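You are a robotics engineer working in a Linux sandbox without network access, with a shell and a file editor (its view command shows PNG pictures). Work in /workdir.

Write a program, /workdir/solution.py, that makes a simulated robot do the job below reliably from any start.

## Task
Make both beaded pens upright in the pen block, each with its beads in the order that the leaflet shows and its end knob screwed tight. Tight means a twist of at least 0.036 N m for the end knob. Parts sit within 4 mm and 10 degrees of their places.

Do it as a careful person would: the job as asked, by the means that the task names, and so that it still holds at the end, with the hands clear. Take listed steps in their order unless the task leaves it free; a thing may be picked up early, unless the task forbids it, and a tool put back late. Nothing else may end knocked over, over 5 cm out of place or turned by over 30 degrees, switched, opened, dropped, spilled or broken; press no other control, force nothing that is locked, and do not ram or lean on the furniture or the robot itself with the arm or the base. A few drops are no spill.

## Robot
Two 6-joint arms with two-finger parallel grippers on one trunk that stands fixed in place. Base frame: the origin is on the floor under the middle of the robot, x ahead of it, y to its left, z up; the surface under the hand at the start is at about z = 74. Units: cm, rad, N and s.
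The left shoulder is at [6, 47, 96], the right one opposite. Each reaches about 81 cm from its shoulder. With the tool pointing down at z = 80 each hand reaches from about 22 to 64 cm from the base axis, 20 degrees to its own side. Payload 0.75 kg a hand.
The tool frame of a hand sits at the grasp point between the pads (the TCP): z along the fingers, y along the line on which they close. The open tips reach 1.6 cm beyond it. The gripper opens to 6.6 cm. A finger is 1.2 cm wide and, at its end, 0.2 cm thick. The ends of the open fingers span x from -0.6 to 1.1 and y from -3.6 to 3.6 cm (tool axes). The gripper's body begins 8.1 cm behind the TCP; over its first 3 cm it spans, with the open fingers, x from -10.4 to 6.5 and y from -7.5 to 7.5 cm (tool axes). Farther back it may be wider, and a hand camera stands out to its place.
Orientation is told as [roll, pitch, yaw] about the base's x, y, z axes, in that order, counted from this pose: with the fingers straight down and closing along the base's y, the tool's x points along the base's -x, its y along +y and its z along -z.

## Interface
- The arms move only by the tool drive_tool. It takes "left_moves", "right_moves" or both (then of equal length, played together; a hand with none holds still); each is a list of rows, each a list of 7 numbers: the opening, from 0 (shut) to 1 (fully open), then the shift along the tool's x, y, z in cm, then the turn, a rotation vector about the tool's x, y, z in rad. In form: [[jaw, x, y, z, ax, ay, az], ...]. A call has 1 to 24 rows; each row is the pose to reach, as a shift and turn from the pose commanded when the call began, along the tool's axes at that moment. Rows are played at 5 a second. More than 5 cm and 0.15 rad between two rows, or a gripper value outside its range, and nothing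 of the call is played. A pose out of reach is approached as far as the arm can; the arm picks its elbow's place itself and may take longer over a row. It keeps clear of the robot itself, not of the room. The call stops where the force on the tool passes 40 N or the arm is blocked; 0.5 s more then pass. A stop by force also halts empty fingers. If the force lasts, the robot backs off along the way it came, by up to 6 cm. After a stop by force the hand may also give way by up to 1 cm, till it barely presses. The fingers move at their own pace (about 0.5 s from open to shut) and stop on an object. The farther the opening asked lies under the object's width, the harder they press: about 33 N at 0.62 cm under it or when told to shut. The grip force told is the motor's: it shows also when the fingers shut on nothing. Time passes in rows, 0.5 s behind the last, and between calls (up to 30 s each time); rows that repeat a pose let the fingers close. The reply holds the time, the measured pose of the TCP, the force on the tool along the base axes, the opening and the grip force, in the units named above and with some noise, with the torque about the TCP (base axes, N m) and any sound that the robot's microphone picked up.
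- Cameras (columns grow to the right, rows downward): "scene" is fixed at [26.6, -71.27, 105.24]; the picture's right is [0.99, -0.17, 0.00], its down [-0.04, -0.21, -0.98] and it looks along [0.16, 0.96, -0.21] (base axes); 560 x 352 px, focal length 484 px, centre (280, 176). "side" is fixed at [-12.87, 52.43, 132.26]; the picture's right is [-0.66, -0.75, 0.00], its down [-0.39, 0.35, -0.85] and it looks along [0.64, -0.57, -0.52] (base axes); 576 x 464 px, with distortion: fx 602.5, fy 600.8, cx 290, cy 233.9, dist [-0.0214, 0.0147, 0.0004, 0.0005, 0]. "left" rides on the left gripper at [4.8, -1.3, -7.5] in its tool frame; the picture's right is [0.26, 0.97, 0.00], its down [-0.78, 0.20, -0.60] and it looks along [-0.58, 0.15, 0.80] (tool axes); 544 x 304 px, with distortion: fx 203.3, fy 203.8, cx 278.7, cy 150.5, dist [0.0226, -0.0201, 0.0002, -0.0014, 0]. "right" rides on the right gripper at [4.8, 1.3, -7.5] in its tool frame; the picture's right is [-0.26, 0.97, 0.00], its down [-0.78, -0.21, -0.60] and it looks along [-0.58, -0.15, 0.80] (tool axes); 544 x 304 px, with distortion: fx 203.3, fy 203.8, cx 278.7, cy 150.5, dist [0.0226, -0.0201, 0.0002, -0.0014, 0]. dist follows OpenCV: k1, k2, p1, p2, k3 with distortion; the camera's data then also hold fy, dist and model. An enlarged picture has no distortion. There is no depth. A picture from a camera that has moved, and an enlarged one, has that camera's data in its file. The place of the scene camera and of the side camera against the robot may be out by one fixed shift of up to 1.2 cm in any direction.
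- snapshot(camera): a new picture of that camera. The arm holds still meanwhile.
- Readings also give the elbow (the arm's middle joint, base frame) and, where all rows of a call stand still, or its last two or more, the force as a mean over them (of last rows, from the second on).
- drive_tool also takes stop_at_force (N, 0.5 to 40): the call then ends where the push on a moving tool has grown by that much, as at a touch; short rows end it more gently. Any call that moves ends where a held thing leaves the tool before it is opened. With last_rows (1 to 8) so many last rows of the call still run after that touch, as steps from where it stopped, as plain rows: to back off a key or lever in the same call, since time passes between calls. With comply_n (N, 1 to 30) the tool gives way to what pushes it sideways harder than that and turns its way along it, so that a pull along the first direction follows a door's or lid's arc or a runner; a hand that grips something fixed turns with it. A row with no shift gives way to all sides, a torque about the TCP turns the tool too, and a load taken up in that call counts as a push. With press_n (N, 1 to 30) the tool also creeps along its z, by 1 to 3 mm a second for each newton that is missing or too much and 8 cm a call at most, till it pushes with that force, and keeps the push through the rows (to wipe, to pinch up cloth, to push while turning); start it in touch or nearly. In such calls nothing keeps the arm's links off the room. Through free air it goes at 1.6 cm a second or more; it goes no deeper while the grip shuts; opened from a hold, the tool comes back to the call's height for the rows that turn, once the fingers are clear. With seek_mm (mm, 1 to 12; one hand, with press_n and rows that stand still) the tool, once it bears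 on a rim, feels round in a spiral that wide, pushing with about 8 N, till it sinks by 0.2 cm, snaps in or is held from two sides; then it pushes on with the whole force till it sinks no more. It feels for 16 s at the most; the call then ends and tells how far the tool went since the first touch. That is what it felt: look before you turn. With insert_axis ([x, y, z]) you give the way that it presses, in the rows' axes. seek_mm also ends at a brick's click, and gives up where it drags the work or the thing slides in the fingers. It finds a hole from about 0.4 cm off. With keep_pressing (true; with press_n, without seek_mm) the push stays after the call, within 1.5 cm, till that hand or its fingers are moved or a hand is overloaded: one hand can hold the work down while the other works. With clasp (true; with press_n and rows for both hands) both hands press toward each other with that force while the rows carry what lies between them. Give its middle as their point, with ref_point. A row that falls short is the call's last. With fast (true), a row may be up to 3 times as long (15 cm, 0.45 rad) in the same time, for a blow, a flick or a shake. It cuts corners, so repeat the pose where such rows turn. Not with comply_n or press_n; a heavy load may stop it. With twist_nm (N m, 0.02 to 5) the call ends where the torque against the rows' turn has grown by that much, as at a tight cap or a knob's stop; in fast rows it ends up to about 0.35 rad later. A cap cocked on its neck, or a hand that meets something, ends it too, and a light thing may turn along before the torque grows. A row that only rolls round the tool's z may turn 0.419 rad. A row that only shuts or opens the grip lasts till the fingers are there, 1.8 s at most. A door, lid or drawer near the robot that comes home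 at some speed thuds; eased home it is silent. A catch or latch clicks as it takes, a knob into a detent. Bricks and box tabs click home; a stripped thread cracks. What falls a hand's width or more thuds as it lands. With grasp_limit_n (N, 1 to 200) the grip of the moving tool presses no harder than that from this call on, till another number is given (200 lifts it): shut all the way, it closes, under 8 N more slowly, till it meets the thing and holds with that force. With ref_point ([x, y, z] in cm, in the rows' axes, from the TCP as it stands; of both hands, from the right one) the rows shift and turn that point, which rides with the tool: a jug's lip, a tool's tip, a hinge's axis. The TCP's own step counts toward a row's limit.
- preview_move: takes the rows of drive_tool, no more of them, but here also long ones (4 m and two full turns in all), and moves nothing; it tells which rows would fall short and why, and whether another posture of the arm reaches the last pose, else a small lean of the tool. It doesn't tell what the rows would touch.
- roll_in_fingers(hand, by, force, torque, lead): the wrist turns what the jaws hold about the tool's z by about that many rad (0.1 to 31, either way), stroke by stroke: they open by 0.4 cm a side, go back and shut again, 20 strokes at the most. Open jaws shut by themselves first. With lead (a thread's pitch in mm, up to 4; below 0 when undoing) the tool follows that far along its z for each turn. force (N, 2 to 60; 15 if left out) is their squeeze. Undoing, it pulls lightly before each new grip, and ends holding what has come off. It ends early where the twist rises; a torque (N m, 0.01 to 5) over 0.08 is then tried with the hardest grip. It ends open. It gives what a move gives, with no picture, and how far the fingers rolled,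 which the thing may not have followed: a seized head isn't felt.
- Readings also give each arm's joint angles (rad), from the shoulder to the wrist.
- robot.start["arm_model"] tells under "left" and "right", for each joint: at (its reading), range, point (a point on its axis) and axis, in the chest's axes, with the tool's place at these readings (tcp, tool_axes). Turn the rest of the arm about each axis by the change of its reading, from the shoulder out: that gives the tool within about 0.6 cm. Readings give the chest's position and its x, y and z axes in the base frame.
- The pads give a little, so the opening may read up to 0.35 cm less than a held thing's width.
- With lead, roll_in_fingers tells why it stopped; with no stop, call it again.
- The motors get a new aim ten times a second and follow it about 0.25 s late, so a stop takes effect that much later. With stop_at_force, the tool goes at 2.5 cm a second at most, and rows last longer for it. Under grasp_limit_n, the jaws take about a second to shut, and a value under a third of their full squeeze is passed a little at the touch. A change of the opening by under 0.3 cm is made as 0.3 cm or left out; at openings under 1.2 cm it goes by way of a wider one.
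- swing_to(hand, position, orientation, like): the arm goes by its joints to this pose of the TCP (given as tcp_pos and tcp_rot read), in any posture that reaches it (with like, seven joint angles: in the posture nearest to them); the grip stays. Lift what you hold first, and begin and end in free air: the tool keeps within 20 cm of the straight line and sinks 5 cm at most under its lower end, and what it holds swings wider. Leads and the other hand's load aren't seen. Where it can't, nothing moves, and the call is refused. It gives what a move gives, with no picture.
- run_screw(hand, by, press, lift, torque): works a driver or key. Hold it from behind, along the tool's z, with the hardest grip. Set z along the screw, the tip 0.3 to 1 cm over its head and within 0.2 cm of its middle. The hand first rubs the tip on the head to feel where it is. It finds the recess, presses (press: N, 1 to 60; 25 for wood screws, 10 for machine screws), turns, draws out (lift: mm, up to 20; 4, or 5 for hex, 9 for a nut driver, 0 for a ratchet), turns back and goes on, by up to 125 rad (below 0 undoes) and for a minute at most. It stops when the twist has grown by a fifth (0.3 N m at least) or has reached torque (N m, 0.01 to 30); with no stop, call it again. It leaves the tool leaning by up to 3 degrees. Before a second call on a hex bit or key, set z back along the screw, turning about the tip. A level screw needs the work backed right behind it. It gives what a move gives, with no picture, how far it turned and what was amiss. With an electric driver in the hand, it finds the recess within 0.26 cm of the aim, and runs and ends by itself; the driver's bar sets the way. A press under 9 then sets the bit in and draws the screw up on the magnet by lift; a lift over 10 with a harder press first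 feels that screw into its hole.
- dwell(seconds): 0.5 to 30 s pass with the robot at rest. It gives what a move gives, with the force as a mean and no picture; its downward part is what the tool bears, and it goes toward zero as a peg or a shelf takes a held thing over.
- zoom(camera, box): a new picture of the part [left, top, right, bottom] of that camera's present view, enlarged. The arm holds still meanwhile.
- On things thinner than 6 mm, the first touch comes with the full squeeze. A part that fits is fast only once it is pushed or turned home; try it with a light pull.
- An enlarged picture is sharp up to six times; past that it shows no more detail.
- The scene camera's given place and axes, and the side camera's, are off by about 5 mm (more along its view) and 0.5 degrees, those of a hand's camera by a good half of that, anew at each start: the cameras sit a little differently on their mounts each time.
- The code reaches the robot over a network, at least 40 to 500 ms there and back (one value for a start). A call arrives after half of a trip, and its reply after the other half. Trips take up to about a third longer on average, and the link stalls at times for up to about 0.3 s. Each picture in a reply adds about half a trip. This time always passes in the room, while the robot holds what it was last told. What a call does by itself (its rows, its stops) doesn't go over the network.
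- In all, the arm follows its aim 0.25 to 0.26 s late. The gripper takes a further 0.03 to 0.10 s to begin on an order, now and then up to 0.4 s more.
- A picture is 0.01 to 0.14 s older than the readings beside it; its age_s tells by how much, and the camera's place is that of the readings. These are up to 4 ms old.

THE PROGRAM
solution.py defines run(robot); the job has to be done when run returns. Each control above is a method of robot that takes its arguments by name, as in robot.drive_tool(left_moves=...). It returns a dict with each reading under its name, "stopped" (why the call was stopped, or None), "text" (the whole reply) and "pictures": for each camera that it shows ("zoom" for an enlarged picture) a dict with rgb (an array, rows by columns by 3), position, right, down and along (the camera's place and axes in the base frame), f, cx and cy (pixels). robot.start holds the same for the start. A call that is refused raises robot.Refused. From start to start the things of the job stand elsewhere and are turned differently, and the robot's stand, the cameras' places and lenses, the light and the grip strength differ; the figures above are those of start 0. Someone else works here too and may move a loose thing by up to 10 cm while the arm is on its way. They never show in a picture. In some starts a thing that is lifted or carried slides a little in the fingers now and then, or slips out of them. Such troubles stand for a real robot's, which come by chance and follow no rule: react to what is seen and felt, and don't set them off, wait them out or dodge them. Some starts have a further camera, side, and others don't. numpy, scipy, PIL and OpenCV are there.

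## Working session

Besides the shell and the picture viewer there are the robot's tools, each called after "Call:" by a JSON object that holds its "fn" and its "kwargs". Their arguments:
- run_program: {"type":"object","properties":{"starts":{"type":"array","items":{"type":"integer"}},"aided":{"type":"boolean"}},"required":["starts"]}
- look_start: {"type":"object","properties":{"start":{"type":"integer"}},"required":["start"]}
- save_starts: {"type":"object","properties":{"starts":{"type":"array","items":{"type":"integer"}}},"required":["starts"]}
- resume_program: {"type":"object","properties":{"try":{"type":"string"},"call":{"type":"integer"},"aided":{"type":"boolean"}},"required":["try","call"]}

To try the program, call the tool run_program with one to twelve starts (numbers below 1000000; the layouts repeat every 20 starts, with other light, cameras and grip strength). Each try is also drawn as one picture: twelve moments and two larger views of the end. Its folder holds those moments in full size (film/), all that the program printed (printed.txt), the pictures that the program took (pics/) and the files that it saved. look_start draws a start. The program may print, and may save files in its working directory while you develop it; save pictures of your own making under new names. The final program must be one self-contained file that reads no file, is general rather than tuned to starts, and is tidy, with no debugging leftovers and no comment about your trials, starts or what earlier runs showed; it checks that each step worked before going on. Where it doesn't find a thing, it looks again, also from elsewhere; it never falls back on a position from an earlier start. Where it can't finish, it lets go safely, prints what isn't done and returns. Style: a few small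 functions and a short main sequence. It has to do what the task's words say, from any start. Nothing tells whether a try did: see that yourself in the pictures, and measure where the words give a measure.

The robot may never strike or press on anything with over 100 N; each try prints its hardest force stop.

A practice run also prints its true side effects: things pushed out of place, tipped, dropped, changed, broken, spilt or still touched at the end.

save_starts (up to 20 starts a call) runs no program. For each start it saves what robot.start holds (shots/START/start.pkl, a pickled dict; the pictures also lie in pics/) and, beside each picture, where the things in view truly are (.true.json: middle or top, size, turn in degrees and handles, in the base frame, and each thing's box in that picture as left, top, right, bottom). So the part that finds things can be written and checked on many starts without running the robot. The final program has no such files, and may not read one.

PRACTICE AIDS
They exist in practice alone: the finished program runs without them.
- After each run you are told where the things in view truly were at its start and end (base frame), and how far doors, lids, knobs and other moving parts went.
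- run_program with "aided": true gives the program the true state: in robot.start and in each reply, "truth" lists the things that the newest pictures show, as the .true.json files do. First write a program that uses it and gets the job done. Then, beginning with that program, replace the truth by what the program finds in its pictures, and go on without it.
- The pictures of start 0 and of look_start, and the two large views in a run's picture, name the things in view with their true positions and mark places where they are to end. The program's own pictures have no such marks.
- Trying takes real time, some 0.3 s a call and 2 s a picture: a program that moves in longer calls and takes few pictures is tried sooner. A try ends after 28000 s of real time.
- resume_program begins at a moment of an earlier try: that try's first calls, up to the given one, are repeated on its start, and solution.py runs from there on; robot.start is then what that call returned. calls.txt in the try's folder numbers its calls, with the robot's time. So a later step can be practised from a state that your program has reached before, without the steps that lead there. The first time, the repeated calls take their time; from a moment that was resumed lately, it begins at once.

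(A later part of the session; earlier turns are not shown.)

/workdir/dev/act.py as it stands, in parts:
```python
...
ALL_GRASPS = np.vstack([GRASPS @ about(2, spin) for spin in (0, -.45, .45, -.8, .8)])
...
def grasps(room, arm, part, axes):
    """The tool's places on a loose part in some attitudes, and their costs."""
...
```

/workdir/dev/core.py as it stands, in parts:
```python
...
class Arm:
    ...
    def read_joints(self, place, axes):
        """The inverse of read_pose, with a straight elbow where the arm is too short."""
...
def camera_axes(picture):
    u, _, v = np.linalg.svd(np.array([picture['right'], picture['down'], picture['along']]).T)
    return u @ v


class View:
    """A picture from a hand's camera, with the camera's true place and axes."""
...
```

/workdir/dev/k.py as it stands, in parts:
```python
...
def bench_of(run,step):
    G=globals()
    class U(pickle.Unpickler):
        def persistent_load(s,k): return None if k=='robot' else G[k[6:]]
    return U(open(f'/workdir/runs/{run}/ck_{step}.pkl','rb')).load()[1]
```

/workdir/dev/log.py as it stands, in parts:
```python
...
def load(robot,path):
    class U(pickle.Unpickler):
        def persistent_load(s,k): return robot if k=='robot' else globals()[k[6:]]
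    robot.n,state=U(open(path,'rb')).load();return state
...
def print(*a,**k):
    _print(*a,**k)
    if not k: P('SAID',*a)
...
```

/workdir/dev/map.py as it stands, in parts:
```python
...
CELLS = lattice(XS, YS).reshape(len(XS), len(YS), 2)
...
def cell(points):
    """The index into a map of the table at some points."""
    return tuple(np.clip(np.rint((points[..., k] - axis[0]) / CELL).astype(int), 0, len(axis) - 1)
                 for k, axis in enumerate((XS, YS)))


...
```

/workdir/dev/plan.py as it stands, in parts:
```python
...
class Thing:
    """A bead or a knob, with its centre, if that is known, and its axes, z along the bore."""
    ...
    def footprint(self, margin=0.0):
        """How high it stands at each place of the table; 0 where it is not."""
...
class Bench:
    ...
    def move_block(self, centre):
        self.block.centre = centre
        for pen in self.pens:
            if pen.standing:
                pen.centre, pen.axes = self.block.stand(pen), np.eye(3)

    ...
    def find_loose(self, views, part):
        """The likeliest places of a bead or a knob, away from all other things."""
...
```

```bash
cd /workdir; head -30 runs/056_start47/log.txt | cut -c1-330; for s in 42 43 45 50; do echo "--- $s"; grep -B7 -A3 -m1 'RECOVER' runs/056_start$s/log.txt | cut -c1-260; done; grep -h -A2 EASED runs/056_*/log.txt | cut -c1-200
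```

```text
   0 == 1 t=0 g
  50 survey 24
  50   stock [52.4  2.6 77.8] pink [51. 26. 76.] teal [51. 20. 76.] purple [ 40. -22.  75.] green [60. -8. 75.] red [ 52. -16.  76.] blue [45. 12. 75.] pink [61.  3. 75.] orange [ 60. -21.  75.] yellow [48. -9. 75.] gold [ 52. -10.  75.] gold [ 42. -10.  75.] white [37. -1. 75.] knob [29. 11. 75.] knob [41.  9. 75.]
  50 == 2 t=84 level_with_block
  55   #0 find_hole [52.76  6.63 77.65] moved [ 0.22  0.03 -0.15] tilt 0 sc [0.89 0.85]
  59   #2 pink [61.6   3.48 74.71] moved [ 0.2   0.08 -0.19] tilt 0 sc [0.95 0.91] body [0.48 0.47]
  64   sunk True None n 3 -1.0 0.8 3.5 0.2 | end [-0.51  0.28  0.56] f -0.2
  65   grip l [61.38  4.11 76.34] lean 0.75 w 1.49 F [-8.8  5.3  4. ]
  66   picked pink bead [0.62 0.   1.64]
  67 STOP stopped in row 6 (left hand): the held thing left the tool; the commanded pose is now the measured one
  67 SAID the left arm stopped: stopped in row 6 (left hand): the held thing left the tool; the commanded pose is now the measured one
  67 RECOVER
  67   release pink bead [51.51  8.9  81.63] l [51.55  9.55 83.26] lean 0.69 w 0.0 F [ 0.9 -1.1 -0.3]
 118 survey 24
 118   stock [52.62  2.63 77.8 ] pink [51. 26. 76.] teal [51. 20. 76.] purple [ 40. -22.  75.] green [60. -8. 75.] red [ 52. -16.  76.] blue [45. 12. 75.] pink [40. 36. 75.] orange [ 60. -21.  75.] yellow [48. -9. 75.] gold [ 51. -10.  76.] gold [ 41. -10.  76.] white [37. -1. 75.] knob [41.  9. 75.] knob [29. 11. 75.]
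 118 == 15 t=233 stand_pen teal pen
 123   #4 examine_pen [50.84 20.4  76.16] moved [-0.49  0.08 -0.04] tilt 91 sc [1.06 1.18]
 129   sunk True None n 4 -0.7 -0.3 3.6 -0.8 | 0.2 -0.3 2.4 -1.0 | end [0.12 0.08 0.03] f -0.7
 130   grip l [52.21 20.6  76.8 ] lean 0.20 w 1.06 F [ 5.3 -3.1  2.4]
 131   picked teal pen [-1.48  0.    0.35]
 135   #6 find_hole [52.36 -1.37 77.79] moved [-0.13  0.   -0.01] tilt 0 sc [0.85 0.89]
 136   #8 held hold [-1.54  0.    0.38] was [-1.48  0.    0.35] turned 0.2 sc 0.85 w 1.06
 138   #9 held hold [-1.65  0.06  0.42] was [-1.54  0.    0.38] turned 1.3 sc 1.0 w 1.06
 169   sunk False teal pen n 30 -1.4 0.9 2.5 -0.8 | 0.7 -0.6 1.3 0.1 | 0.9 -1.1 2.1 -1.0 | 0.4 -0.4 0.9 -1.9 | 0.4 -0.3 0.2 -0.6 | 0.0 -0.0 -2.0 -0.8 | end [  0.57   0.22 -28.47] f -1.0
 169   release teal pen [52.29 -1.26 83.09] l [51.62 -0.95 81.55] lean 1.38 w 1.06 F [ 8.6 -7.7 -0.1]
 173   #10 leave_standing [52.47 -1.24 82.42] moved [ 0.18  0.02 -0.33] tilt 7 sc [0.84]
 173 == 16 t=345 stand_pen pink pen
 177   #11 examine_pen [50.28 26.11 76.48] moved [-0.46  0.38  0.28] tilt 89 sc [0.94 1.05]
 184   sunk True None n 4 -0.1 0.8 3.4 -0.6 | -0.2 0.3 1.7 -0.8 | end [-0.09  0.08  0.56] f -1.6
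 185   grip l [51.57 26.23 77.31] lean 0.20 w 1.06 F [ 1.  -1.1  2.8]
--- 42
 385   release orange bead [58.07  0.01 87.22] r [57.64 -0.35 88.47] lean 0.74 w 2.04 F [-11.8 -11.2   0.6]
 388   #69 seat [58.09  0.02 87.01] moved [ 0.01  0.01 -0.02] tilt 0 sc [0.61] True bare 0.10 filled [0.99]
 389 == 23 t=732 bead_up pink pen 4
 393   #70 green [ 53.81 -26.88  74.75] moved [ 0.01 -0.04  0.04] tilt 1 sc [1.01 1.04] body [0.55 0.59]
 397   sunk False None n 2 end [1.14 1.22 5.99] f 4.4
 397   picked green bead [0.42 0.   1.31]
 397 SAID the right hand has met something on its way down
 397 RECOVER
 448 survey 24
 448   stock [57.38  3.94 77.8 ] pink [57.  8. 83.] standing teal [58.  0. 83.] standing green [ 54. -27.  75.] red [44.  3. 75.] pink [ 32. -27.  75.] gold [ 42. -17.  76.] knob [32.  1. 75.] knob [49.  7. 75.]
 452   #72 green [ 53.8  -26.87  74.8 ] moved [-0.02  0.    0.1 ] tilt 0 sc [1.02 0.94] body [0.61 0.47]
--- 43
 578 survey 24
 578   stock [55.08 15.3  77.8 ] pink [55. 19. 83.] standing teal [55. 11. 83.] standing red [51. -2. 75.] pink [48.  3. 75.] gold [ 36. -30.  75.] knob [39. 12. 75.] knob [45. 10. 75.]
 582   #85 gold [ 36.75 -29.32  74.39] moved [ 0.27  0.47 -0.95] tilt 0 sc [0.22 0.22] body [0.1 0.2]
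 587   #87 gold [52.73 42.31 76.46] moved [-0.04  0.01  0.  ] tilt 67 sc [0.37 0.34] body [0.25 0.24]
 592   #89 gold [ 35.71 -34.17  75.4 ] moved [ 0.02 -0.11  0.07] tilt 68 sc [0.27 0.31] body [0.18 0.19]
 596   #91 gold [ 35.   -31.77  75.89] moved [-0.02 -0.01 -0.01] tilt 0 sc [0.22 0.2 ] body [0.16 0.17]
 596 SAID the gold bead is not to be found
 596 RECOVER
 647 survey 24
 647   stock [55.08 15.3  77.8 ] pink [55. 19. 83.] standing teal [55. 11. 83.] standing red [51. -2. 75.] pink [48.  3. 75.] gold [ 36. -30.  75.] knob [39. 12. 75.] knob [45. 10. 75.]
 651   #93 gold [ 36.69 -29.36  74.45] moved [-0.04  0.05  0.05] tilt 0 sc [0.23 0.22] body [0.11 0.2 ]
--- 45
 104   grip l [44.38  9.75 76.94] lean 0.21 w 1.05 F [-5.1  5.6  3.2]
 105   picked pink pen [-1.29  0.    0.35]
 109   #11 find_hole [42.66 -6.89 77.75] moved [-0.1  -0.03 -0.05] tilt 0 sc [0.83 0.82]
 110   #13 held hold [-1.34 -0.03  0.37] was [-1.29  0.    0.35] turned 1.1 sc 0.83 w 1.05
 112   #14 held hold [-1.38 -0.02  0.41] was [-1.34 -0.03  0.37] turned 0.4 sc 0.88 w 1.05
 125   sunk False pink pen n 12 -0.4 -0.0 3.7 -0.8 | -0.1 -0.2 1.8 0.0 | 0.2 -0.5 2.0 -0.0 | -0.2 -0.3 1.1 -0.7 | -0.8 0.4 -2.0 -0.7 | end [  1.15  -2.32 -11.59] f 5.0
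 125 SAID the pink pen does not go into its hole
 125 RECOVER
 130   #15 find_hole [42.66 -6.85 77.78] moved [-0.    0.04 -0.02] tilt 0 sc [0.85 0.86]
 131   #17 held hold [-1.33  0.02  0.44] was [-1.38 -0.02  0.41] turned 1.8 sc 0.79 w 1.05
 134   #18 held hold [-1.34 -0.    0.45] was [-1.33  0.02  0.44] turned 0.5 sc 0.86 w 1.05
--- 50
 709 == 28 t=1283 close teal pen
 709   holder left [40.   -8.   84.25]
 713   #126 knob [42.66  7.12 74.67] moved [ 0.06  0.12 -0.53] tilt 0 sc [0.51 0.77] body [0.2  0.18]
 719   sunk True None n 4 0.5 0.1 2.5 -0.7 | end [ 0.72 -0.29  0.4 ] f -1.0
 720   grip l [41.86  6.71 75.95] lean 0.75 w 0.0 F [ 1.3 -1.   1. ]
 720   picked knob [-1.67 -0.01  0.48]
 720 SAID the fingers did not close on the knob
 720 RECOVER
 771 survey 24
 771   stock [54.84  5.15 77.8 ] pink [55.  9. 83.] standing teal [55.  1. 83.] standing knob [50.  3. 75.]
 771   holder left [40.   -8.   84.25]
 296   EASED blue bead
 346 survey 24
 346   stock [49.56 -2.28 77.8 ] pink [49.  2. 83.] standing teal [50. -6. 83.] standing green [30. -3. 75.] red [ 28. -23.  75.] blue [ 37. -56.  75.] pink [ 63. -27.  75.] orange [38. -8. 75.] gold 
--
 496   EASED pink bead
 546 survey 24
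 546   stock [58.51 -4.9  77.8 ] pink [58. -1. 83.] standing teal [59. -9. 83.] standing pink [ 62. -31.  75.] knob [36.  5. 75.] knob [44. -1. 75.]
```

```bash
cd /workdir; grep -E 'gold|RECOVER|==' runs/056_start43/log.txt | sed -n '/== 24/,/== 25/p' | sed 's/stock.*\(gold [^k]*\).*/stock \1/' | cut -c1-170; echo; grep -A8 EASED runs/056_start41/log.txt | sed 's/stock.*\(blue [^k]*\).*/stock \1/' | cut -c1-150; grep -c EASED runs/056_*/log.txt | tr '\n' ' '
```

```text
 523 == 24 t=968 bead_up teal pen 4
 528   #83 gold [ 36.34 -29.59  75.53] moved [0.04 0.03 0.02] tilt 0 sc [0.17 0.23] body [0.1  0.18]
 578   stock gold [ 36. -30.  75.] 
 582   #85 gold [ 36.75 -29.32  74.39] moved [ 0.27  0.47 -0.95] tilt 0 sc [0.22 0.22] body [0.1 0.2]
 587   #87 gold [52.73 42.31 76.46] moved [-0.04  0.01  0.  ] tilt 67 sc [0.37 0.34] body [0.25 0.24]
 592   #89 gold [ 35.71 -34.17  75.4 ] moved [ 0.02 -0.11  0.07] tilt 68 sc [0.27 0.31] body [0.18 0.19]
 596   #91 gold [ 35.   -31.77  75.89] moved [-0.02 -0.01 -0.01] tilt 0 sc [0.22 0.2 ] body [0.16 0.17]
 596 SAID the gold bead is not to be found
 596 RECOVER
 647   stock gold [ 36. -30.  75.] 
 651   #93 gold [ 36.69 -29.36  74.45] moved [-0.04  0.05  0.05] tilt 0 sc [0.23 0.22] body [0.11 0.2 ]
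 701   stock gold [ 36. -30.  75.] 
 705   #95 gold [ 36.73 -29.3   74.39] moved [ 0.22  0.42 -0.76] tilt 0 sc [0.22 0.23] body [0.09 0.2 ]
 710   #97 gold [58.56 42.23 76.43] moved [ 0.03  0.   -0.01] tilt 0 sc [0.27 0.29] body [0.21 0.25]
 714   #99 gold [32.4   6.92 74.52] moved [-0.    0.    0.01] tilt 1 sc [1.09 1.08] body [0.46 0.42]
 723   picked gold bead [0.42 0.   1.45]
 738   sunk True gold bead n 6 -1.0 0.9 -0.9 -2.0 | 0.1 0.5 -0.7 -0.4 | 0.3 0.3 -2.1 -0.7 | 0.5 0.1 -3.4 -0.6 | end [ 0.13  0.25 -6.06] f -0.8
 740   release gold bead [55.08 11.19 89.12] l [54.87 11.31 90.6 ] lean 0.43 w 1.27 F [ 13.1 -11.3  -1.3]
 744 == 25 t=1460 bead_up pink pen 5

 296   EASED blue bead
 346 survey 24
 346   stock blue [ 37. -56.  75.] pin
 350   #46 blue [ 36.72 -55.84  74.62] moved [ 0.   -0.01 -0.01] tilt 66 sc [0.63 0.72] body [0.63 0.58]
 352   #48 blue [ 36.72 -55.84  74.62] moved [-0.   -0.01 -0.01] tilt 66 sc [0.63 0.72 0.63] body [0.63 0.58 0.61]
 354   #51 blue [ 36.73 -55.83  74.65] moved [ 0.   -0.01 -0.  ] tilt 66 sc [0.6  0.72 0.59 0.92] body [0.6  0.58 0.6  0.54]
 359   sunk True None n 3 -1.7 0.7 4.1 -2.3 | 0.5 -0.1 1.3 -2.1 | end [-0.2  -0.14  0.4 ] f -6.1
 360   grip r [ 37.15 -56.42  75.76] lean 0.32 w 1.45 F [ 2.8 -0.1 -0.1]
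 361   picked blue bead [0.33 0.   1.28]
runs/056_start40/log.txt:0 runs/056_start41/log.txt:1 runs/056_start42/log.txt:0 runs/056_start43/log.txt:0 runs/056_start44/log.txt:0 runs/056_start45/log.txt:0 runs/056_start46/log.txt:1 runs/056_start47/log.txt:0 runs/056_start48/log.txt:0 runs/056_start49/log.txt:0 runs/056_start50/log.txt:0 runs/056_start51/log.txt:0 
```

```bash
cd /workdir; cat >> dev/k.py <<'E'
def survey_of(run,b,call):
    V=[]
    for f in sorted(glob.glob(f'/workdir/runs/{run}/pics/*.json'),key=lambda f:int(f.split('/')[-1].split('_')[0])):
        n=int(f.split('/')[-1].split('_')[0])
        if n==0 or n>call+1 or 'zoom' in f: continue
        V.append(f)
    out=[]
    for f in V[-24:]:
        p=json.load(open(f));p={k:np.array(v) if isinstance(v,list) else v for k,v in p.items()};p['rgb']=cv2.imread(f[:-4]+'png')[...,::-1].copy()
        a=b.arms['right' in f];axes=camera_axes(p)@a.mount[1].T
        out.append(View(a,p,a.read_joints(p['position']-a.camera_shift-axes@a.mount[0],axes)))
    return out
E
grep -n survey runs/056_start43/log.txt | tr '\n' ' '; grep -E 'gold' runs/056_start43/log.txt | grep -v stock | head -12 | cut -c1-120; ls runs/056_start43/pics | wc -l; cat > dev/_v.py <<'E'
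exec(open('/workdir/dev/k.py').read())
_s=summits;S=[]
def summits(score,least):
    r=_s(score,.05);S[:]=[(CELLS[a].round(1),round(float(score[a]),2)) for a in r];return [a for a in r if score[a]>least]
for run,step,call,name,true in (('056_start43',24,578,'gold',(32.4,6.9)),('056_start43',24,647,'gold',(32.4,6.9)),('056_start43',24,701,'gold',(32.4,6.9)),('056_start47',15,118,'pink',(59.1,3.4)),('056_start47',26,674,'pink',(59.1,3.4)),('056_start41',21,346,'blue',(36.7,-55.8))):
    b=bench_of(run,step);V=survey_of(run,b,call)
    p=[t for t in b.loose if t.name==name][-1] if any(t.name==name for t in b.loose) else Thing(name)
    b.find_loose(V,p)
    print(run,call,name,'true',[(k,s) for k,(c,s) in enumerate(S) if norm(c-true)<1.5],*(f'{c}{s}' for c,s in S[:6]))
E
dev/py dev/_v.py
```

```text
2:  50 survey 24 65: 322 survey 24 129: 578 survey 24 137: 647 survey 24 140: 701 survey 24  249   #34 gold [ 50.1  -12.29  75.77] moved [-0.03  0.01  0.06] tilt 0 sc [1.25 1.23] body [0.64 0.58]
 257   picked gold bead [0.42 0.   1.19]
 263   sunk True gold bead n 4 0.5 0.3 5.1 -0.4 | -0.1 -0.1 2.0 -0.4 | end [-0.16  0.13  0.42] f -1.4
 263   release gold bead [27.98  1.61 74.87] r [28.45  1.02 75.88] lean 0.30 w 1.33 F [-3.2 -6.6  2.6]
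 270   #36 gold [28.14  1.5  74.39] moved [ 0.16 -0.11 -0.49] tilt 0 sc [1.11 0.04] body [0.5  0.02]
 273   #38 gold [28.21  1.47 74.26] moved [ 0.07 -0.03 -0.12] tilt 0 sc [1.11 0.04 0.04] body [0.5  0.03 0.02]
 327   #41 gold [ 40.03 -12.47  75.85] moved [0.   0.   0.02] tilt 1 sc [1.16 1.26] body [0.52 0.61]
 335   picked gold bead [0.28 0.   1.18]
 352   sunk True gold bead n 8 0.0 -0.3 5.0 -0.4 | 0.1 -0.4 2.4 -1.4 | 0.6 -0.8 0.9 -2.0 | 0.7 1.0 0.5 -1.7 | 0.8 0.2 -0
 354   release gold bead [55.09 19.15 85.81] l [55.01 19.58 86.95] lean 0.61 w 1.33 F [ 2.4 -0.4  3.2]
 528   #83 gold [ 36.34 -29.59  75.53] moved [0.04 0.03 0.02] tilt 0 sc [0.17 0.23] body [0.1  0.18]
 582   #85 gold [ 36.75 -29.32  74.39] moved [ 0.27  0.47 -0.95] tilt 0 sc [0.22 0.22] body [0.1 0.2]
708
056_start43 578 gold true [(9, 0.3)] [ 39.8 -12.4]0.74 [ 43.6 -23.6]0.52 [ 36.  -29.6]0.51 [53.4 43.2]0.48 [ 35.  -31.2]0.41 [ 36.  -33.4]0.39
056_start43 647 gold true [(6, 0.36)] [ 36.  -29.6]0.54 [53.4 43. ]0.47 [ 35.8 -33.6]0.45 [ 35.  -31.2]0.42 [58.8 37.4]0.41 [59.  43.2]0.4
056_start43 701 gold true [(7, 0.35)] [ 36.  -29.6]0.54 [53.4 43. ]0.5 [58.8 37.4]0.45 [ 35.  -31.2]0.43 [53.2 37.4]0.42 [ 36.  -33.6]0.41
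056_start47 118 pink true [(2, 0.28)] [40.6 35.8]0.56 [61.6  3.4]0.37 [59.2  3.4]0.28 [52.4 27.4]0.22 [57.2 28. ]0.15 [ 45.6 -43.6]0.1
056_start47 674 pink true [(1, 0.48)] [40.4 35.8]0.51 [59.2  3.4]0.48 [41.2 37. ]0.44 [58.4  8. ]0.14 [ 44.4 -44.6]0.12 [55.8  3.2]0.1
056_start41 346 blue true [] [ 35.2 -23.6]0.92 [ 52.4 -39.8]0.58 [ 52.2 -35. ]0.55 [ 53.6 -37.8]0.43 [ 50.8 -37. ]0.41 [ 59.8 -48.6]0.16
```

```bash
cd /workdir; cat > dev/_v.py <<'E'
exec(open('/workdir/dev/k.py').read())
for run in ('056_start47','047_start38','056_start40','056_start42','056_start46','056_start49','056_start43'):
    b=bench_of(run,18);b.loose=[];c0=b.block.centre.copy();A=b.block.axes
    y=Thing('red')
    def ok(room): return min(grasps(room,a,y,ALL_GRASPS[::1])[1].min() for a in b.arms)<25
    room=b.room();bare=b.room(b.pens);nob=b.room([b.block,*b.pens]);sh=[]
    for d in (4.3*A[:,0],-4.3*A[:,0],-4.3*A[:,1]*np.sign(A[0,1])):
        b.move_block(c0+d);sh.append(b.room())
    b.move_block(c0);foot=b.block.footprint(.9)
    rows=[];n=dict()
    for dx in np.arange(14,-7,-2.):
        s=''
        for dy in np.arange(12,-13,-2.):
            y.centre=np.array([c0[0]+dx,c0[1]+dy,74.715])
            if foot[cell(y.centre)]>0: ch='#'
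            elif ok(room): ch='.'
            elif not ok(nob): ch=' '
            else:
                p=ok(bare);q=ok(sh[0]) or ok(sh[1])
                ch='B' if p and q else 'p' if p else 's' if q else 't' if ok(sh[2]) else 'X'
            s+=ch
        rows.append(s)
    print(run,c0);print('\n'.join(r for r in rows if set(r)-set('.')))
E
time dev/py dev/_v.py
```

```text
056_start47 [52.65  2.65 77.8 ]
             
....B        
.....BBX.....
.....BBs.....
....ssttsB...
...#######.. 
...#######.. 
..########.. 
..########.. 
....######.. 
............ 
047_start38 [51.5  4.1 77.8]
             
             
......BpB....
......Bp.....
.....Btts....
...#####ss...
...#######...
..########...
..########...
...#######...
056_start40 [53.97  4.69 77.8 ]
             
             
             
.....BBtX....
....BstXss...
...#######...
...#######...
..########...
..########...
...#######...
056_start42 [57.38  3.94 77.8 ]
             
             
             
....Bt     ..
....stXX s...
...sst####...
..########...
..#########..
...########..
...#####.....
056_start46 [58.51 -4.9  77.8 ]
             
             
             
             
..    XXss...
..s XX####...
..########...
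...########..
...########..
...######....
056_start49 [52.6  -4.42 77.8 ]
.      s.....
...   s......
....XXs......
.....##ss... 
.....####... 
.....####... 
.....####... 
....#####... 
....####.... 
....####.... 
....####.... 
056_start43 [55.08 15.3  77.8 ]
             
.            
...          
......BpppBss
....BstptsBBB
...#######sB.
..########s..
..########s..
...#######...
...#####.....
real	0m30.801s
user	0m29.890s
sys	0m0.892s
```

```bash
cd /workdir/dev; wc -l core.py vis.py map.py plan.py act.py; cat mk.sh; cat ed.py
```

```text
  513 core.py
  146 vis.py
  137 map.py
  380 plan.py
  793 act.py
 1969 total
#!/bin/bash
# dev/mk.sh ["python lines appended"]: builds solution.py with the harness
cd /workdir/dev; cat core.py vis.py map.py plan.py act.py log.py $EXTRA > ../solution.py; echo -e "$1" >> ../solution.py
import sys
def sub(f,a,b,n=1):
    p=f'/workdir/dev/{f}.py';s=open(p).read()
    assert s.count(a)>=1,(f,a)
    assert n!=1 or s.count(a)==1,(f,a,s.count(a))
    open(p,'w').write(s.replace(a,b))
def between(f,a,z,b):
    p=f'/workdir/dev/{f}.py';s=open(p).read();i=s.index(a);j=s.index(z,i+1) if z else len(s)
    open(p,'w').write(s[:i]+b+s[j:])
```

```bash
cd /workdir/dev; cat core.py
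```

```text
"""Builds two beaded pens upright in the pen block.

The hands' cameras survey the table, which also calibrates the arms. Both pens are stood in the block and the beads
are threaded in the leaflet's order. Then one hand holds each pen while the other screws its knob tight.
The main sequence is build(), near the end. Lengths are in cm, angles in rad, forces in N.
"""
import contextlib
import functools
import itertools

import cv2
import numpy as np
from numpy.linalg import norm
from scipy.spatial.transform import Rotation

UP = np.array([0.0, 0.0, 1.0])


class Trouble(Exception):
    """A step did not work."""


class Stopped(Trouble):
    """The robot ended a move early."""


def first(choice, what):
    if not len(choice):
        raise Trouble(f'there is no {what}')
    return choice[0]


# ---------------------------------------------------------------- geometry

def unit(v):
    return v / norm(v, axis=-1, keepdims=True)


def turn(vector):
    return Rotation.from_rotvec(vector).as_matrix()


def turn_of(matrix):
    return Rotation.from_matrix(matrix).as_rotvec()


def about(axis, angle):
    """The turn about x, y or z (0, 1, 2) by one angle or by many."""
    i, j = (axis + 1) % 3, (axis + 2) % 3
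    c, s, m = np.cos(angle), np.sin(angle), np.zeros(np.shape(angle) + (3, 3))
    m[..., axis, axis], m[..., i, i], m[..., j, j], m[..., j, i], m[..., i, j] = 1, c, c, s, -s
    return m


def righting(direction):
    """The least turn that makes a direction point up."""
    axis = np.cross(direction, UP) + [1e-9, 0, 0]
    return turn(unit(axis) * np.arccos(np.clip(direction[..., 2:], -1, 1)))


def bearing(v):
    return np.arctan2(v[..., 1], v[..., 0])


def wrap(a):
    return (a + np.pi) % (2 * np.pi) - np.pi


def lattice(*axes):
    """All combinations of some values, one to a row."""
    return np.stack(np.meshgrid(*axes, indexing='ij'), -1).reshape(-1, len(axes))


def attitude(heading, lean):
    """Tool axes with the fingers leaning from straight down toward a heading."""
    return about(2, heading) @ about(1, np.pi - lean)


def crossing(origins, rays):
    """The point nearest to some rays."""
    across = np.eye(3) - rays[:, :, None] * rays[:, None, :]
    return np.linalg.solve(across.sum(0) + 1e-9 * np.eye(3), np.einsum('nij,nj->i', across, origins))


# ---------------------------------------------------------------- one arm

class Arm:
    """An arm that is steered by the true pose of its tool.

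    Its errors are 6 joint offsets, the base's tilt (2) and shift (3), the camera's turn (3) and
    shift (3) on its mount, and the sag of three joints under gravity.
    """
    ERROR_SIZE = np.array([.015, .01, .01, .05, .05, .05] + [.005] * 2 + [.3] * 3
                          + [.004] * 3 + [.3] * 3 + [.002] * 3)
    PLAY = np.array([.0025, .014, .005, .003, .003, .002])     # half of each joint's dead band, rad

    def __init__(self, robot, name, pair):
        self.robot, self.name, self.pair, self.side = robot, name, pair, 1 if name == 'left' else -1
        model = robot.start['arm_model'][name]
        self.signs = np.array([-self.side, 1, 1, -self.side, 1, -self.side])
        points, chest = np.array(model['point']), np.array(robot.start['chest position'])
        self.shoulder = points[1] + chest
        self.links = norm(np.diff([points[1], points[3], points[5], model['tcp']], axis=0), axis=1)
        upper = points[3] - points[1]
        self.crank = np.arctan2(norm(upper[:2]), upper[2]) - model['at'][1]
        self.limits = np.delete(model['range'], 2, 0)
        self.errors = np.zeros(len(self.ERROR_SIZE))
        self.q = np.delete(model['at'], 2) * self.signs
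        self.aim = self.q.copy()
        self.sag = np.zeros(6)
        self.opening = 6.6
        self.reply = robot.start
        self.held, self.hold = None, None       # the thing in the hand; its centre and axes in the tool's frame
        place, axes = self.read_pose(self.q)
        self.picture = robot.start['pictures'][name]
        self.mount = np.array([4.82, -1.275 * self.side, -7.46]), axes.T @ camera_axes(self.picture)
        self.camera_shift = self.picture['position'] - place - axes @ self.mount[0]

    def elbow(self, q):
        return self.shoulder + self.links[0] * (about(2, q[..., 0]) @ about(1, q[..., 1] + self.crank))[..., 2]

    def read_pose(self, q):
        """The tool's place and axes as the robot reads them at joint angles q."""
        fore = about(2, q[..., 0]) @ about(1, q[..., 1] + q[..., 2])
        axes = fore @ about(2, q[..., 3]) @ about(1, q[..., 4]) @ about(2, q[..., 5])
        return self.elbow(q) + self.links[1] * fore[..., 2] + self.links[2] * axes[..., 2], axes

    def read_joints(self, place, axes):
        """The inverse of read_pose, with a straight elbow where the arm is too short."""
        upper, fore, hand = self.links
        wrist = place - hand * axes[..., 2] - self.shoulder
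        far = np.clip(norm(wrist, axis=-1), 15, upper + fore - 1e-6)
        bend = np.arccos((far ** 2 - upper ** 2 - fore ** 2) / (2 * upper * fore))
        pitch = np.arccos(unit(wrist)[..., 2]) - np.arcsin(fore * np.sin(bend) / far)
        rest = about(1, -pitch - bend) @ about(2, -bearing(wrist)) @ axes
        return np.stack([bearing(wrist), pitch - self.crank, bend + self.crank, bearing(rest[..., 2]),
                         np.arccos(np.clip(rest[..., 2, 2], -1, 1)), np.arctan2(rest[..., 2, 1], -rest[..., 2, 0])], -1)

    def offsets(self, q, errors):
        """How far the joints truly are from their readings."""
        fore, roll, bend = q[..., 1] + q[..., 2], q[..., 3], q[..., 4]
        tool = np.sin(fore) * np.cos(bend) + np.cos(fore) * np.sin(bend) * np.cos(roll)
        wrist = np.cos(fore) * np.sin(bend) + np.sin(fore) * np.cos(bend) * np.cos(roll)
        shoulder = np.sin(q[..., 1] + self.crank) + .6 * np.sin(fore) + .15 * tool
        loads = np.stack([shoulder, np.sin(fore) + .25 * tool, wrist], -1)
        return errors[:6] + (loads * errors[17:]) @ np.eye(6)[[1, 2, 4]]

    def pose(self, q=None, errors=None):
        """The tool's true place and axes."""
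        q, errors = self.q if q is None else q, self.errors if errors is None else errors
        place, axes = self.read_pose(q + self.offsets(q, errors))
        tilt = about(0, errors[6]) @ about(1, errors[7])
        return self.shoulder + errors[8:11] + (place - self.shoulder) @ tilt.T, tilt @ axes

    def camera_pose(self, q, errors=None):
        errors = self.errors if errors is None else errors
        place, axes = self.pose(q, errors)
        return place + axes @ (self.mount[0] + errors[14:17]), axes @ turn(errors[11:14]) @ self.mount[1]

    def joints_for(self, place, axes):
        """The joint readings at which the tool truly has a pose, or many; NaN where there are none."""
        tilt = about(0, self.errors[6]) @ about(1, self.errors[7])
        true = self.read_joints(self.shoulder + (place - self.shoulder - self.errors[8:11]) @ tilt, tilt.T @ axes)
        q = wrap(true - self.offsets(true, self.errors))
        bends = np.minimum(q, true)
        good = (self.leeway(q) > .03) & (bends[..., 2] > self.crank + .15) & (bends[..., 4] > .12)
        return np.where(good[..., None], q, np.nan)

    def reach(self, place, axes):
        q = self.joints_for(place, axes)
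        if np.isnan(q).any():
            raise Trouble(f'the {self.name} arm cannot reach {place.round(1)}')
        return q

    def leeway(self, q):
        return np.minimum(q - self.limits[:, 0], self.limits[:, 1] - q).min(-1)

    def strain(self, q):
        """How awkward postures are: near a joint's end, or with the elbow or the wrist nearly straight."""
        return .02 / self.leeway(q) ** 2 + .1 / (q[..., 2] - self.crank) ** 2 + .1 / q[..., 4] ** 2

    def note(self, reply):
        """Takes the joint angles from a reply, refined by the finer reading of the tool's place."""
        self.reply = reply
        q = np.delete(reply[self.name + '_joint angles'], 2) * self.signs
        place = self.read_pose(q)[0]
        slope = (self.read_pose(q + 1e-4 * np.eye(6))[0] - place).T / 1e-4
        miss = reply[self.name + '_tcp_pos'] - place
        self.q = q + slope.T @ np.linalg.solve(slope @ slope.T + 100 * np.eye(3), miss)

    @property
    def width(self):
        return self.reply[self.name + '_width']

    @property
    def span(self):
        """The widest that the fingers are on their way to the opening asked."""
        return max(self.opening, self.width)

    @property
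    def shut(self):
        return self.width < .6

    def play(self, aims, **options):
        """Sends joint aims as rows, in as many calls as it takes."""
        aims = list(aims)
        while aims:
            place, axes = self.read_pose(self.aim)
            rows = []
            while aims and len(rows) < 24 and not (rows and norm(rows[-1][4:]) > 2.7):
                aim = aims.pop(0)
                goal, goal_axes = self.read_pose(aim)
                row = self.opening / 6.6, *axes.T @ (goal - place), *turn_of(axes.T @ goal_axes)
                rows.append([round(float(v), 5) for v in row])
            try:
                reply = self.robot.drive_tool(**{self.name + '_moves': rows}, **options)
            except self.robot.Refused as refusal:
                raise Trouble(f'the {self.name} arm refused a move: {refusal}') from refusal
            for arm in self.pair:
                arm.note(reply)
            self.aim = self.q.copy() if reply['stopped'] else aim
            if reply['stopped']:
                raise Stopped(f'the {self.name} arm stopped: {reply["stopped"]}')

    def steps(self, start, end, pace):
        """Joint aims from start to end, at most pace cm apart at the tool."""
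        places, axes = self.read_pose(np.linspace(start, end, 9))
        shift = norm(np.diff(places, axis=0), axis=1).max()
        angle = norm(turn_of(axes[:-1].transpose(0, 2, 1) @ axes[1:]), axis=1).max()
        count = max(8 * shift / pace, 8 * angle / .13, np.abs(end - start).max() / .2, 1)
        return list(np.linspace(start, end, int(np.ceil(count)) + 1)[1:])

    def follow(self, path, rest=1, pace=4.0, touching=False, **options):
        """Moves through a list of joint readings, leading the joints by their friction and their sag."""
        aims, before = [self.aim], self.q
        for last, q in zip([self.q, *path], path):
            aims += self.steps(aims[-1], q - self.sag + self.PLAY * np.clip((q - last) / .0018, -1, 1) ** 3, pace)
        self.play(aims[1:] + aims[-1:] * rest, **options)
        if not touching:
            self.learn_sag(before if len(path) < 2 else path[-2], .5)

    def learn_sag(self, before, gain):
        """Corrects the joints' sag by where a move from some readings has brought them to rest."""
        lag, moved = self.q - self.aim, self.q - before
        stuck = np.clip(self.sag, lag - self.PLAY, lag + self.PLAY)
        slid = self.sag + gain * (lag + np.sign(moved) * self.PLAY - self.sag)
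        self.sag = np.where(np.abs(moved) > .0015, slid, stuck)

    def line(self, start, end, spacing=1.0):
        """The joint readings along a straight line between two poses."""
        swing = turn_of(start[1].T @ end[1])
        count = int(max(norm(end[0] - start[0]) / spacing, norm(swing) / .08)) + 1
        t = np.arange(1, count + 1)[:, None] / count
        return self.joints_for(start[0] + t * (end[0] - start[0]), start[1] @ turn(t * swing))

    def glide(self, place, axes=None, pace=1.0, **options):
        """Moves the tool along a straight line, by pace cm a row."""
        start = self.pose()
        path = self.line(start, (place, start[1] if axes is None else axes), pace)
        if not np.abs(np.diff([self.q, *path], axis=0)).max() < .7:
            raise Trouble(f'the {self.name} arm cannot reach {place.round(1)}')
        self.follow(path, **options)

    def miss(self, point, goal):
        """The way from a point of the tool to a goal."""
        place, axes = self.pose()
        return goal - place - axes @ point

    def nudge(self, point, goal):
        """Brings a point of the tool to a near goal, allowing for the joints' dead bands.

        The commanded pose is shifted and not turned, which the joints follow most smoothly.
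        """
        (place, axes), before = self.read_pose(self.aim), self.q
        across = np.linspace(-.6, .6, 25)
        ways = lattice(across, across, [-1.2, -.8, -.4, -.2, 0, .2, .4, .8, 1.2])
        aims = self.read_joints(place + self.miss(point, goal) + ways, axes)
        doubt = np.random.default_rng(0).standard_normal((3, 1, 6)) * .2 * self.PLAY
        middle = aims + self.sag + np.vstack([doubt, -doubt])
        places, tools = self.pose(np.clip(self.q, middle - self.PLAY, middle + self.PLAY))
        cost = (((places + tools @ point - goal) * [1, 1, .3]) ** 2).sum(2).mean(0) + .003 * (ways ** 2).sum(1)
        self.play([aims[cost.argmin()]] * 2)
        self.learn_sag(before, .7)

    def bearing_down(self):
        """The force with which the tool rests on something, from the shoulder's torque less its friction."""
        place, axes = self.pose()
        lever = (place - self.links[2] * axes[:, 2] - self.shoulder) / 100
        torque = np.cross(lever, self.reply[self.name + '_ft_force']) + self.reply[self.name + '_moment']
        return (-torque @ about(2, self.q[0])[:, 1] - 1.8) / norm((place - self.shoulder)[:2] / 100)

    def sink(self, point, goal, below=0.0, force=3.5, slack=.08):
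        """Lowers a point of the tool in short steps to a goal and on below it; tells whether it met no force.

        Just over the goal it lingers while it is off to the side by more than the slack.
        """
        sag, patience = self.sag, 5
        for _ in range(30):
            miss, load = self.miss(point, goal), self.bearing_down()
            if miss[2] > below - .12:
                return True
            if load > force:
                break
            stiction = .1 * np.clip(-2 - load, 0, 3)
            step = min(np.clip(.5 * abs(miss[2]), .22, .55), below - miss[2]) + stiction
            if -.5 < miss[2] < -.08 and norm(miss[:2]) > slack and patience:
                step, patience = .03, patience - 1
            self.nudge(point, goal - (miss[2] + step) * UP)
        self.sag = sag
        return False

    def grip(self, opening, force=200):
        self.opening = opening
        self.play([self.aim], grasp_limit_n=force)

    def roll(self, angle, pace=.4, **options):
        """Turns the last joint alone to some reading; tells whether a rising twist ended that early."""
        angles = np.linspace(self.aim[5], angle, int(abs(angle - self.aim[5]) / pace) + 2)
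        try:
            self.play([np.append(self.aim[:5], a) for a in angles[1:]], **options)
        except Stopped:
            if 'torque grew' not in self.reply['stopped']:
                raise
            return True
        return False

    def take(self, thing, centre, axes):
        """Notes that the hand holds a thing, and where that is."""
        place, tool = self.pose()
        self.held, self.hold = thing, (tool.T @ (centre - place), tool.T @ axes)

    def carried(self, q=None):
        """The centre and the axes of the thing in the hand."""
        place, axes = self.pose(q)
        return place + axes @ self.hold[0], axes @ self.hold[1]

    def release(self, opening):
        self.held.centre, self.held.axes = self.carried()
        self.held = None
        self.grip(opening)

    def look(self, point=None, radius=None):
        """A picture from the hand's camera: all of it, or enlarged on a ball around a point."""
        if point is None:
            picture = self.robot.snapshot(camera=self.name)['pictures'][self.name]
        else:
            whole = View(self, self.picture, self.q)
            height, width = whole.rgb.shape[:2]
            ball = whole.project(point + radius * np.vstack([whole.axes.T[:2], -whole.axes.T[:2]]))
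            half = max(np.ptp(ball[:, 1]), np.ptp(ball[:, 0]) * height / width, height / 6) / 2
            half = np.array([width / height, 1]) * min(half, height / 2.2)
            middle = np.clip(ball.mean(0), half, [width, height] - half)
            box = [int(round(v)) for v in (*middle - half, *middle + half)]
            picture = self.robot.zoom(camera=self.name, box=box)['pictures']['zoom']
        axes = camera_axes(picture) @ self.mount[1].T
        q = self.read_joints(picture['position'] - self.camera_shift - axes @ self.mount[0], axes)
        return View(self, picture, q if np.abs(q - self.q).max() < .05 else self.q)


# ---------------------------------------------------------------- pictures

def camera_axes(picture):
    u, _, v = np.linalg.svd(np.array([picture['right'], picture['down'], picture['along']]).T)
    return u @ v


class View:
    """A picture from a hand's camera, with the camera's true place and axes."""

    def __init__(self, arm, picture, q):
        self.arm, self.q, self.rgb, self.width = arm, q, picture['rgb'], arm.width
        self.f = picture['f']
        self.matrix = np.diag([self.f, picture.get('fy', self.f), 1.0])
        self.matrix[:2, 2] = picture['cx'] - .5, picture['cy'] - .5
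        self.dist = np.array(picture.get('dist', np.zeros(5)), float)
        self.cache = {}
        self.update()

    def update(self):
        self.place, self.axes = self.arm.camera_pose(self.q)

    def project(self, points):
        local = (np.reshape(points, (-1, 3)) - self.place) @ self.axes
        flat = local[:, :2] / np.maximum(local[:, 2:], 1e-3)
        r2 = np.minimum((flat ** 2).sum(1, keepdims=True), 3.0)
        k1, k2, p1, p2 = self.dist[:4]
        bent = flat * (1 + k1 * r2 + k2 * r2 ** 2 + 2 * np.clip(flat, -2, 2) @ [[p2], [p1]]) + r2 * [p2, p1]
        return bent * np.diag(self.matrix)[:2] + self.matrix[:2, 2]

    def flat(self, pixels):
        return cv2.undistortPoints(np.reshape(pixels, (-1, 1, 2)).astype(float), self.matrix, self.dist)[:, 0]

    def rays(self, pixels):
        flat = self.flat(pixels)
        return unit(np.c_[flat, np.ones(len(flat))] @ self.axes.T)

    def at_height(self, pixels, z):
        rays = self.rays(pixels)
        return self.place + rays * ((z - self.place[2]) / rays[:, 2:])

    def layers(self, colour, step):
        """Log brightness of red, green and blue, and likeness to a colour, blurred to suit a step."""
        key = colour, round(2 * np.log2(step))
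        if key not in self.cache:
            like = likeness(self.rgb, colour) if colour in COLOURS else np.zeros(self.rgb.shape[:2], np.float32)
            stack = np.dstack([np.log(self.rgb.astype(np.float32) + 10), like])
            self.cache[key] = cv2.GaussianBlur(stack, (0, 0), .55 * 2 ** (key[1] / 2))
        return self.cache[key]


# ---------------------------------------------------------------- calibration

def landmarks(view):
    """SIFT points of a picture, away from the black fingers."""
    bright = cv2.morphologyEx((view.rgb.max(2) > 75).astype(np.uint8), cv2.MORPH_CLOSE, np.ones((9, 9)))
    sift = cv2.SIFT_create(1200, contrastThreshold=.02, enable_precise_upscale=True)
    grey = cv2.cvtColor(view.rgb, cv2.COLOR_RGB2GRAY)
    points, marks = sift.detectAndCompute(grey, cv2.erode(bright, np.ones((7, 7))))
    return view.flat([p.pt for p in points]), np.sqrt(marks / marks.sum(1, keepdims=True))


def matches(a, b):
    """The indices of the descriptors in two sets that are each other's clear favourites."""
    kinship = a @ b.T
    best = kinship.argmax(1)
    gaps = np.sqrt(2.00001 - 2 * np.partition(kinship, -2, axis=1)[:, -2:])
    good = np.flatnonzero((kinship.argmax(0)[best] == np.arange(len(a))) & (gaps[:, 1] < .75 * gaps[:, 0]))
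    return good, best[good]


def tracks(views, flats, pairs, slack):
    """Chains the matches that agree with the cameras' poses; gives 3D points and their sightings."""
    rays = [unit(np.c_[f, np.ones(len(f))] @ v.axes.T) for v, f in zip(views, flats)]
    groups = {}
    for (i, j), (a, b) in pairs.items():
        good = np.abs(np.cross(rays[i][a], rays[j][b]) @ unit(views[i].place - views[j].place)) < slack
        for m, n in zip(a[good], b[good]):
            one, two = groups.get((i, m), {i: m}), groups.get((j, n), {j: n})
            if one is not two and not one.keys() & two.keys():
                one.update(two)
                groups.update({key: one for key in one.items()})
    points, sightings = [], []
    for group in {id(g): g for g in groups.values() if len(g) > 2}.values():
        origins, seen = np.array([views[i].place for i in group]), np.array([rays[i][m] for i, m in group.items()])
        point = crossing(origins, seen)
        miss, distance = np.median(norm(unit(point - origins) - seen, axis=1)), norm(point - origins, axis=1).min()
        if miss < slack and 8 < distance < 120:
            sightings += [(i, len(points), *flats[i][m]) for i, m in group.items()]
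            points.append(point)
    return np.array(points), np.array(sightings)


def camera_slopes(arms, view):
    """How a view's camera turns and shifts with each error of each arm."""
    slopes = np.zeros((6, len(arms), len(Arm.ERROR_SIZE)))
    for k, change in enumerate(1e-5 * np.eye(len(Arm.ERROR_SIZE))):
        place, axes = view.arm.camera_pose(view.q, view.arm.errors + change)
        spin = axes @ view.axes.T
        slopes[:, arms.index(view.arm), k] = np.r_[spin[2, 1], spin[0, 2], spin[1, 0], place - view.place] / 1e-5
    return slopes.reshape(6, -1)


def sums(index, values):
    """The sum of the values for each index."""
    total = np.zeros((index.max() + 1, *values.shape[1:]))
    np.add.at(total, index, values)
    return total


def adjust(arms, views, points, sightings, scale):
    """A step of bundle adjustment of the arms' errors and the points; gives the misses in pixels before it."""
    which, point = sightings[:, :2].T.astype(int)
    axes = np.array([view.axes for view in views])[which]
    offset = points[point] - np.array([view.place for view in views])[which]
    local = np.einsum('nji,nj->ni', axes, offset)
    depth, f = np.maximum(local[:, 2:], 1), views[0].f
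    miss = (local[:, :2] / depth - sightings[:, 2:]) * f
    weight = 2 / np.sqrt(1 + (miss ** 2).sum(1, keepdims=True) / scale ** 2)

    by_point = (axes[:, :, :2] - axes[:, :, 2:] * (local[:, :2] / depth)[:, None]).transpose(0, 2, 1)
    by_point = by_point * (f * weight / depth)[..., None]
    by_camera = np.concatenate([np.cross(by_point, offset[:, None]), -by_point], 2)
    by_error = by_camera @ np.array([camera_slopes(arms, view) for view in views])[which]

    own = np.linalg.inv(sums(point, by_point.transpose(0, 2, 1) @ by_point) + 1e-3 * np.eye(3))
    mixed = sums(point, by_point.transpose(0, 2, 1) @ by_error)
    pull = sums(point, np.einsum('nij,ni->nj', by_point, miss * weight))
    prior, errors = np.tile(Arm.ERROR_SIZE, len(arms)) ** -2.0, np.concatenate([arm.errors for arm in arms])
    flat, shared = by_error.reshape(-1, len(prior)), (own @ mixed).reshape(-1, len(prior))
    step = -np.linalg.solve(flat.T @ flat + np.diag(prior) - mixed.reshape(-1, len(prior)).T @ shared,
                            flat.T @ (miss * weight).ravel() + prior * errors - shared.T @ pull.ravel())

    points -= np.einsum('nij,nj->ni', own, pull + mixed @ step)
    for arm, change in zip(arms, step.reshape(len(arms), -1)):
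        arm.errors = arm.errors + change
    for view in views:
        view.update()
    return norm(miss, axis=1)


def calibrate(arms, views):
    """Finds the arms' errors from pictures of the same things taken in many postures; gives the points seen."""
    flats, marks = zip(*map(landmarks, views))
    pairs = {(i, j): matches(marks[i], marks[j]) for i, j in itertools.combinations(range(len(views)), 2)}
    for slack, scales in ((.1, np.geomspace(10, 1, 8)), (.012, np.geomspace(2, .5, 5)), (.005, [.5] * 4)):
        points, sightings = tracks(views, flats, pairs, slack)
        if len(points) < 100:
            raise Trouble('the pictures have too little in common')
        for scale in scales:
            misses = adjust(arms, views, points, sightings, scale)
    if np.median(misses) > 1:
        raise Trouble('the pictures do not agree on where the hands are')
    return points
```

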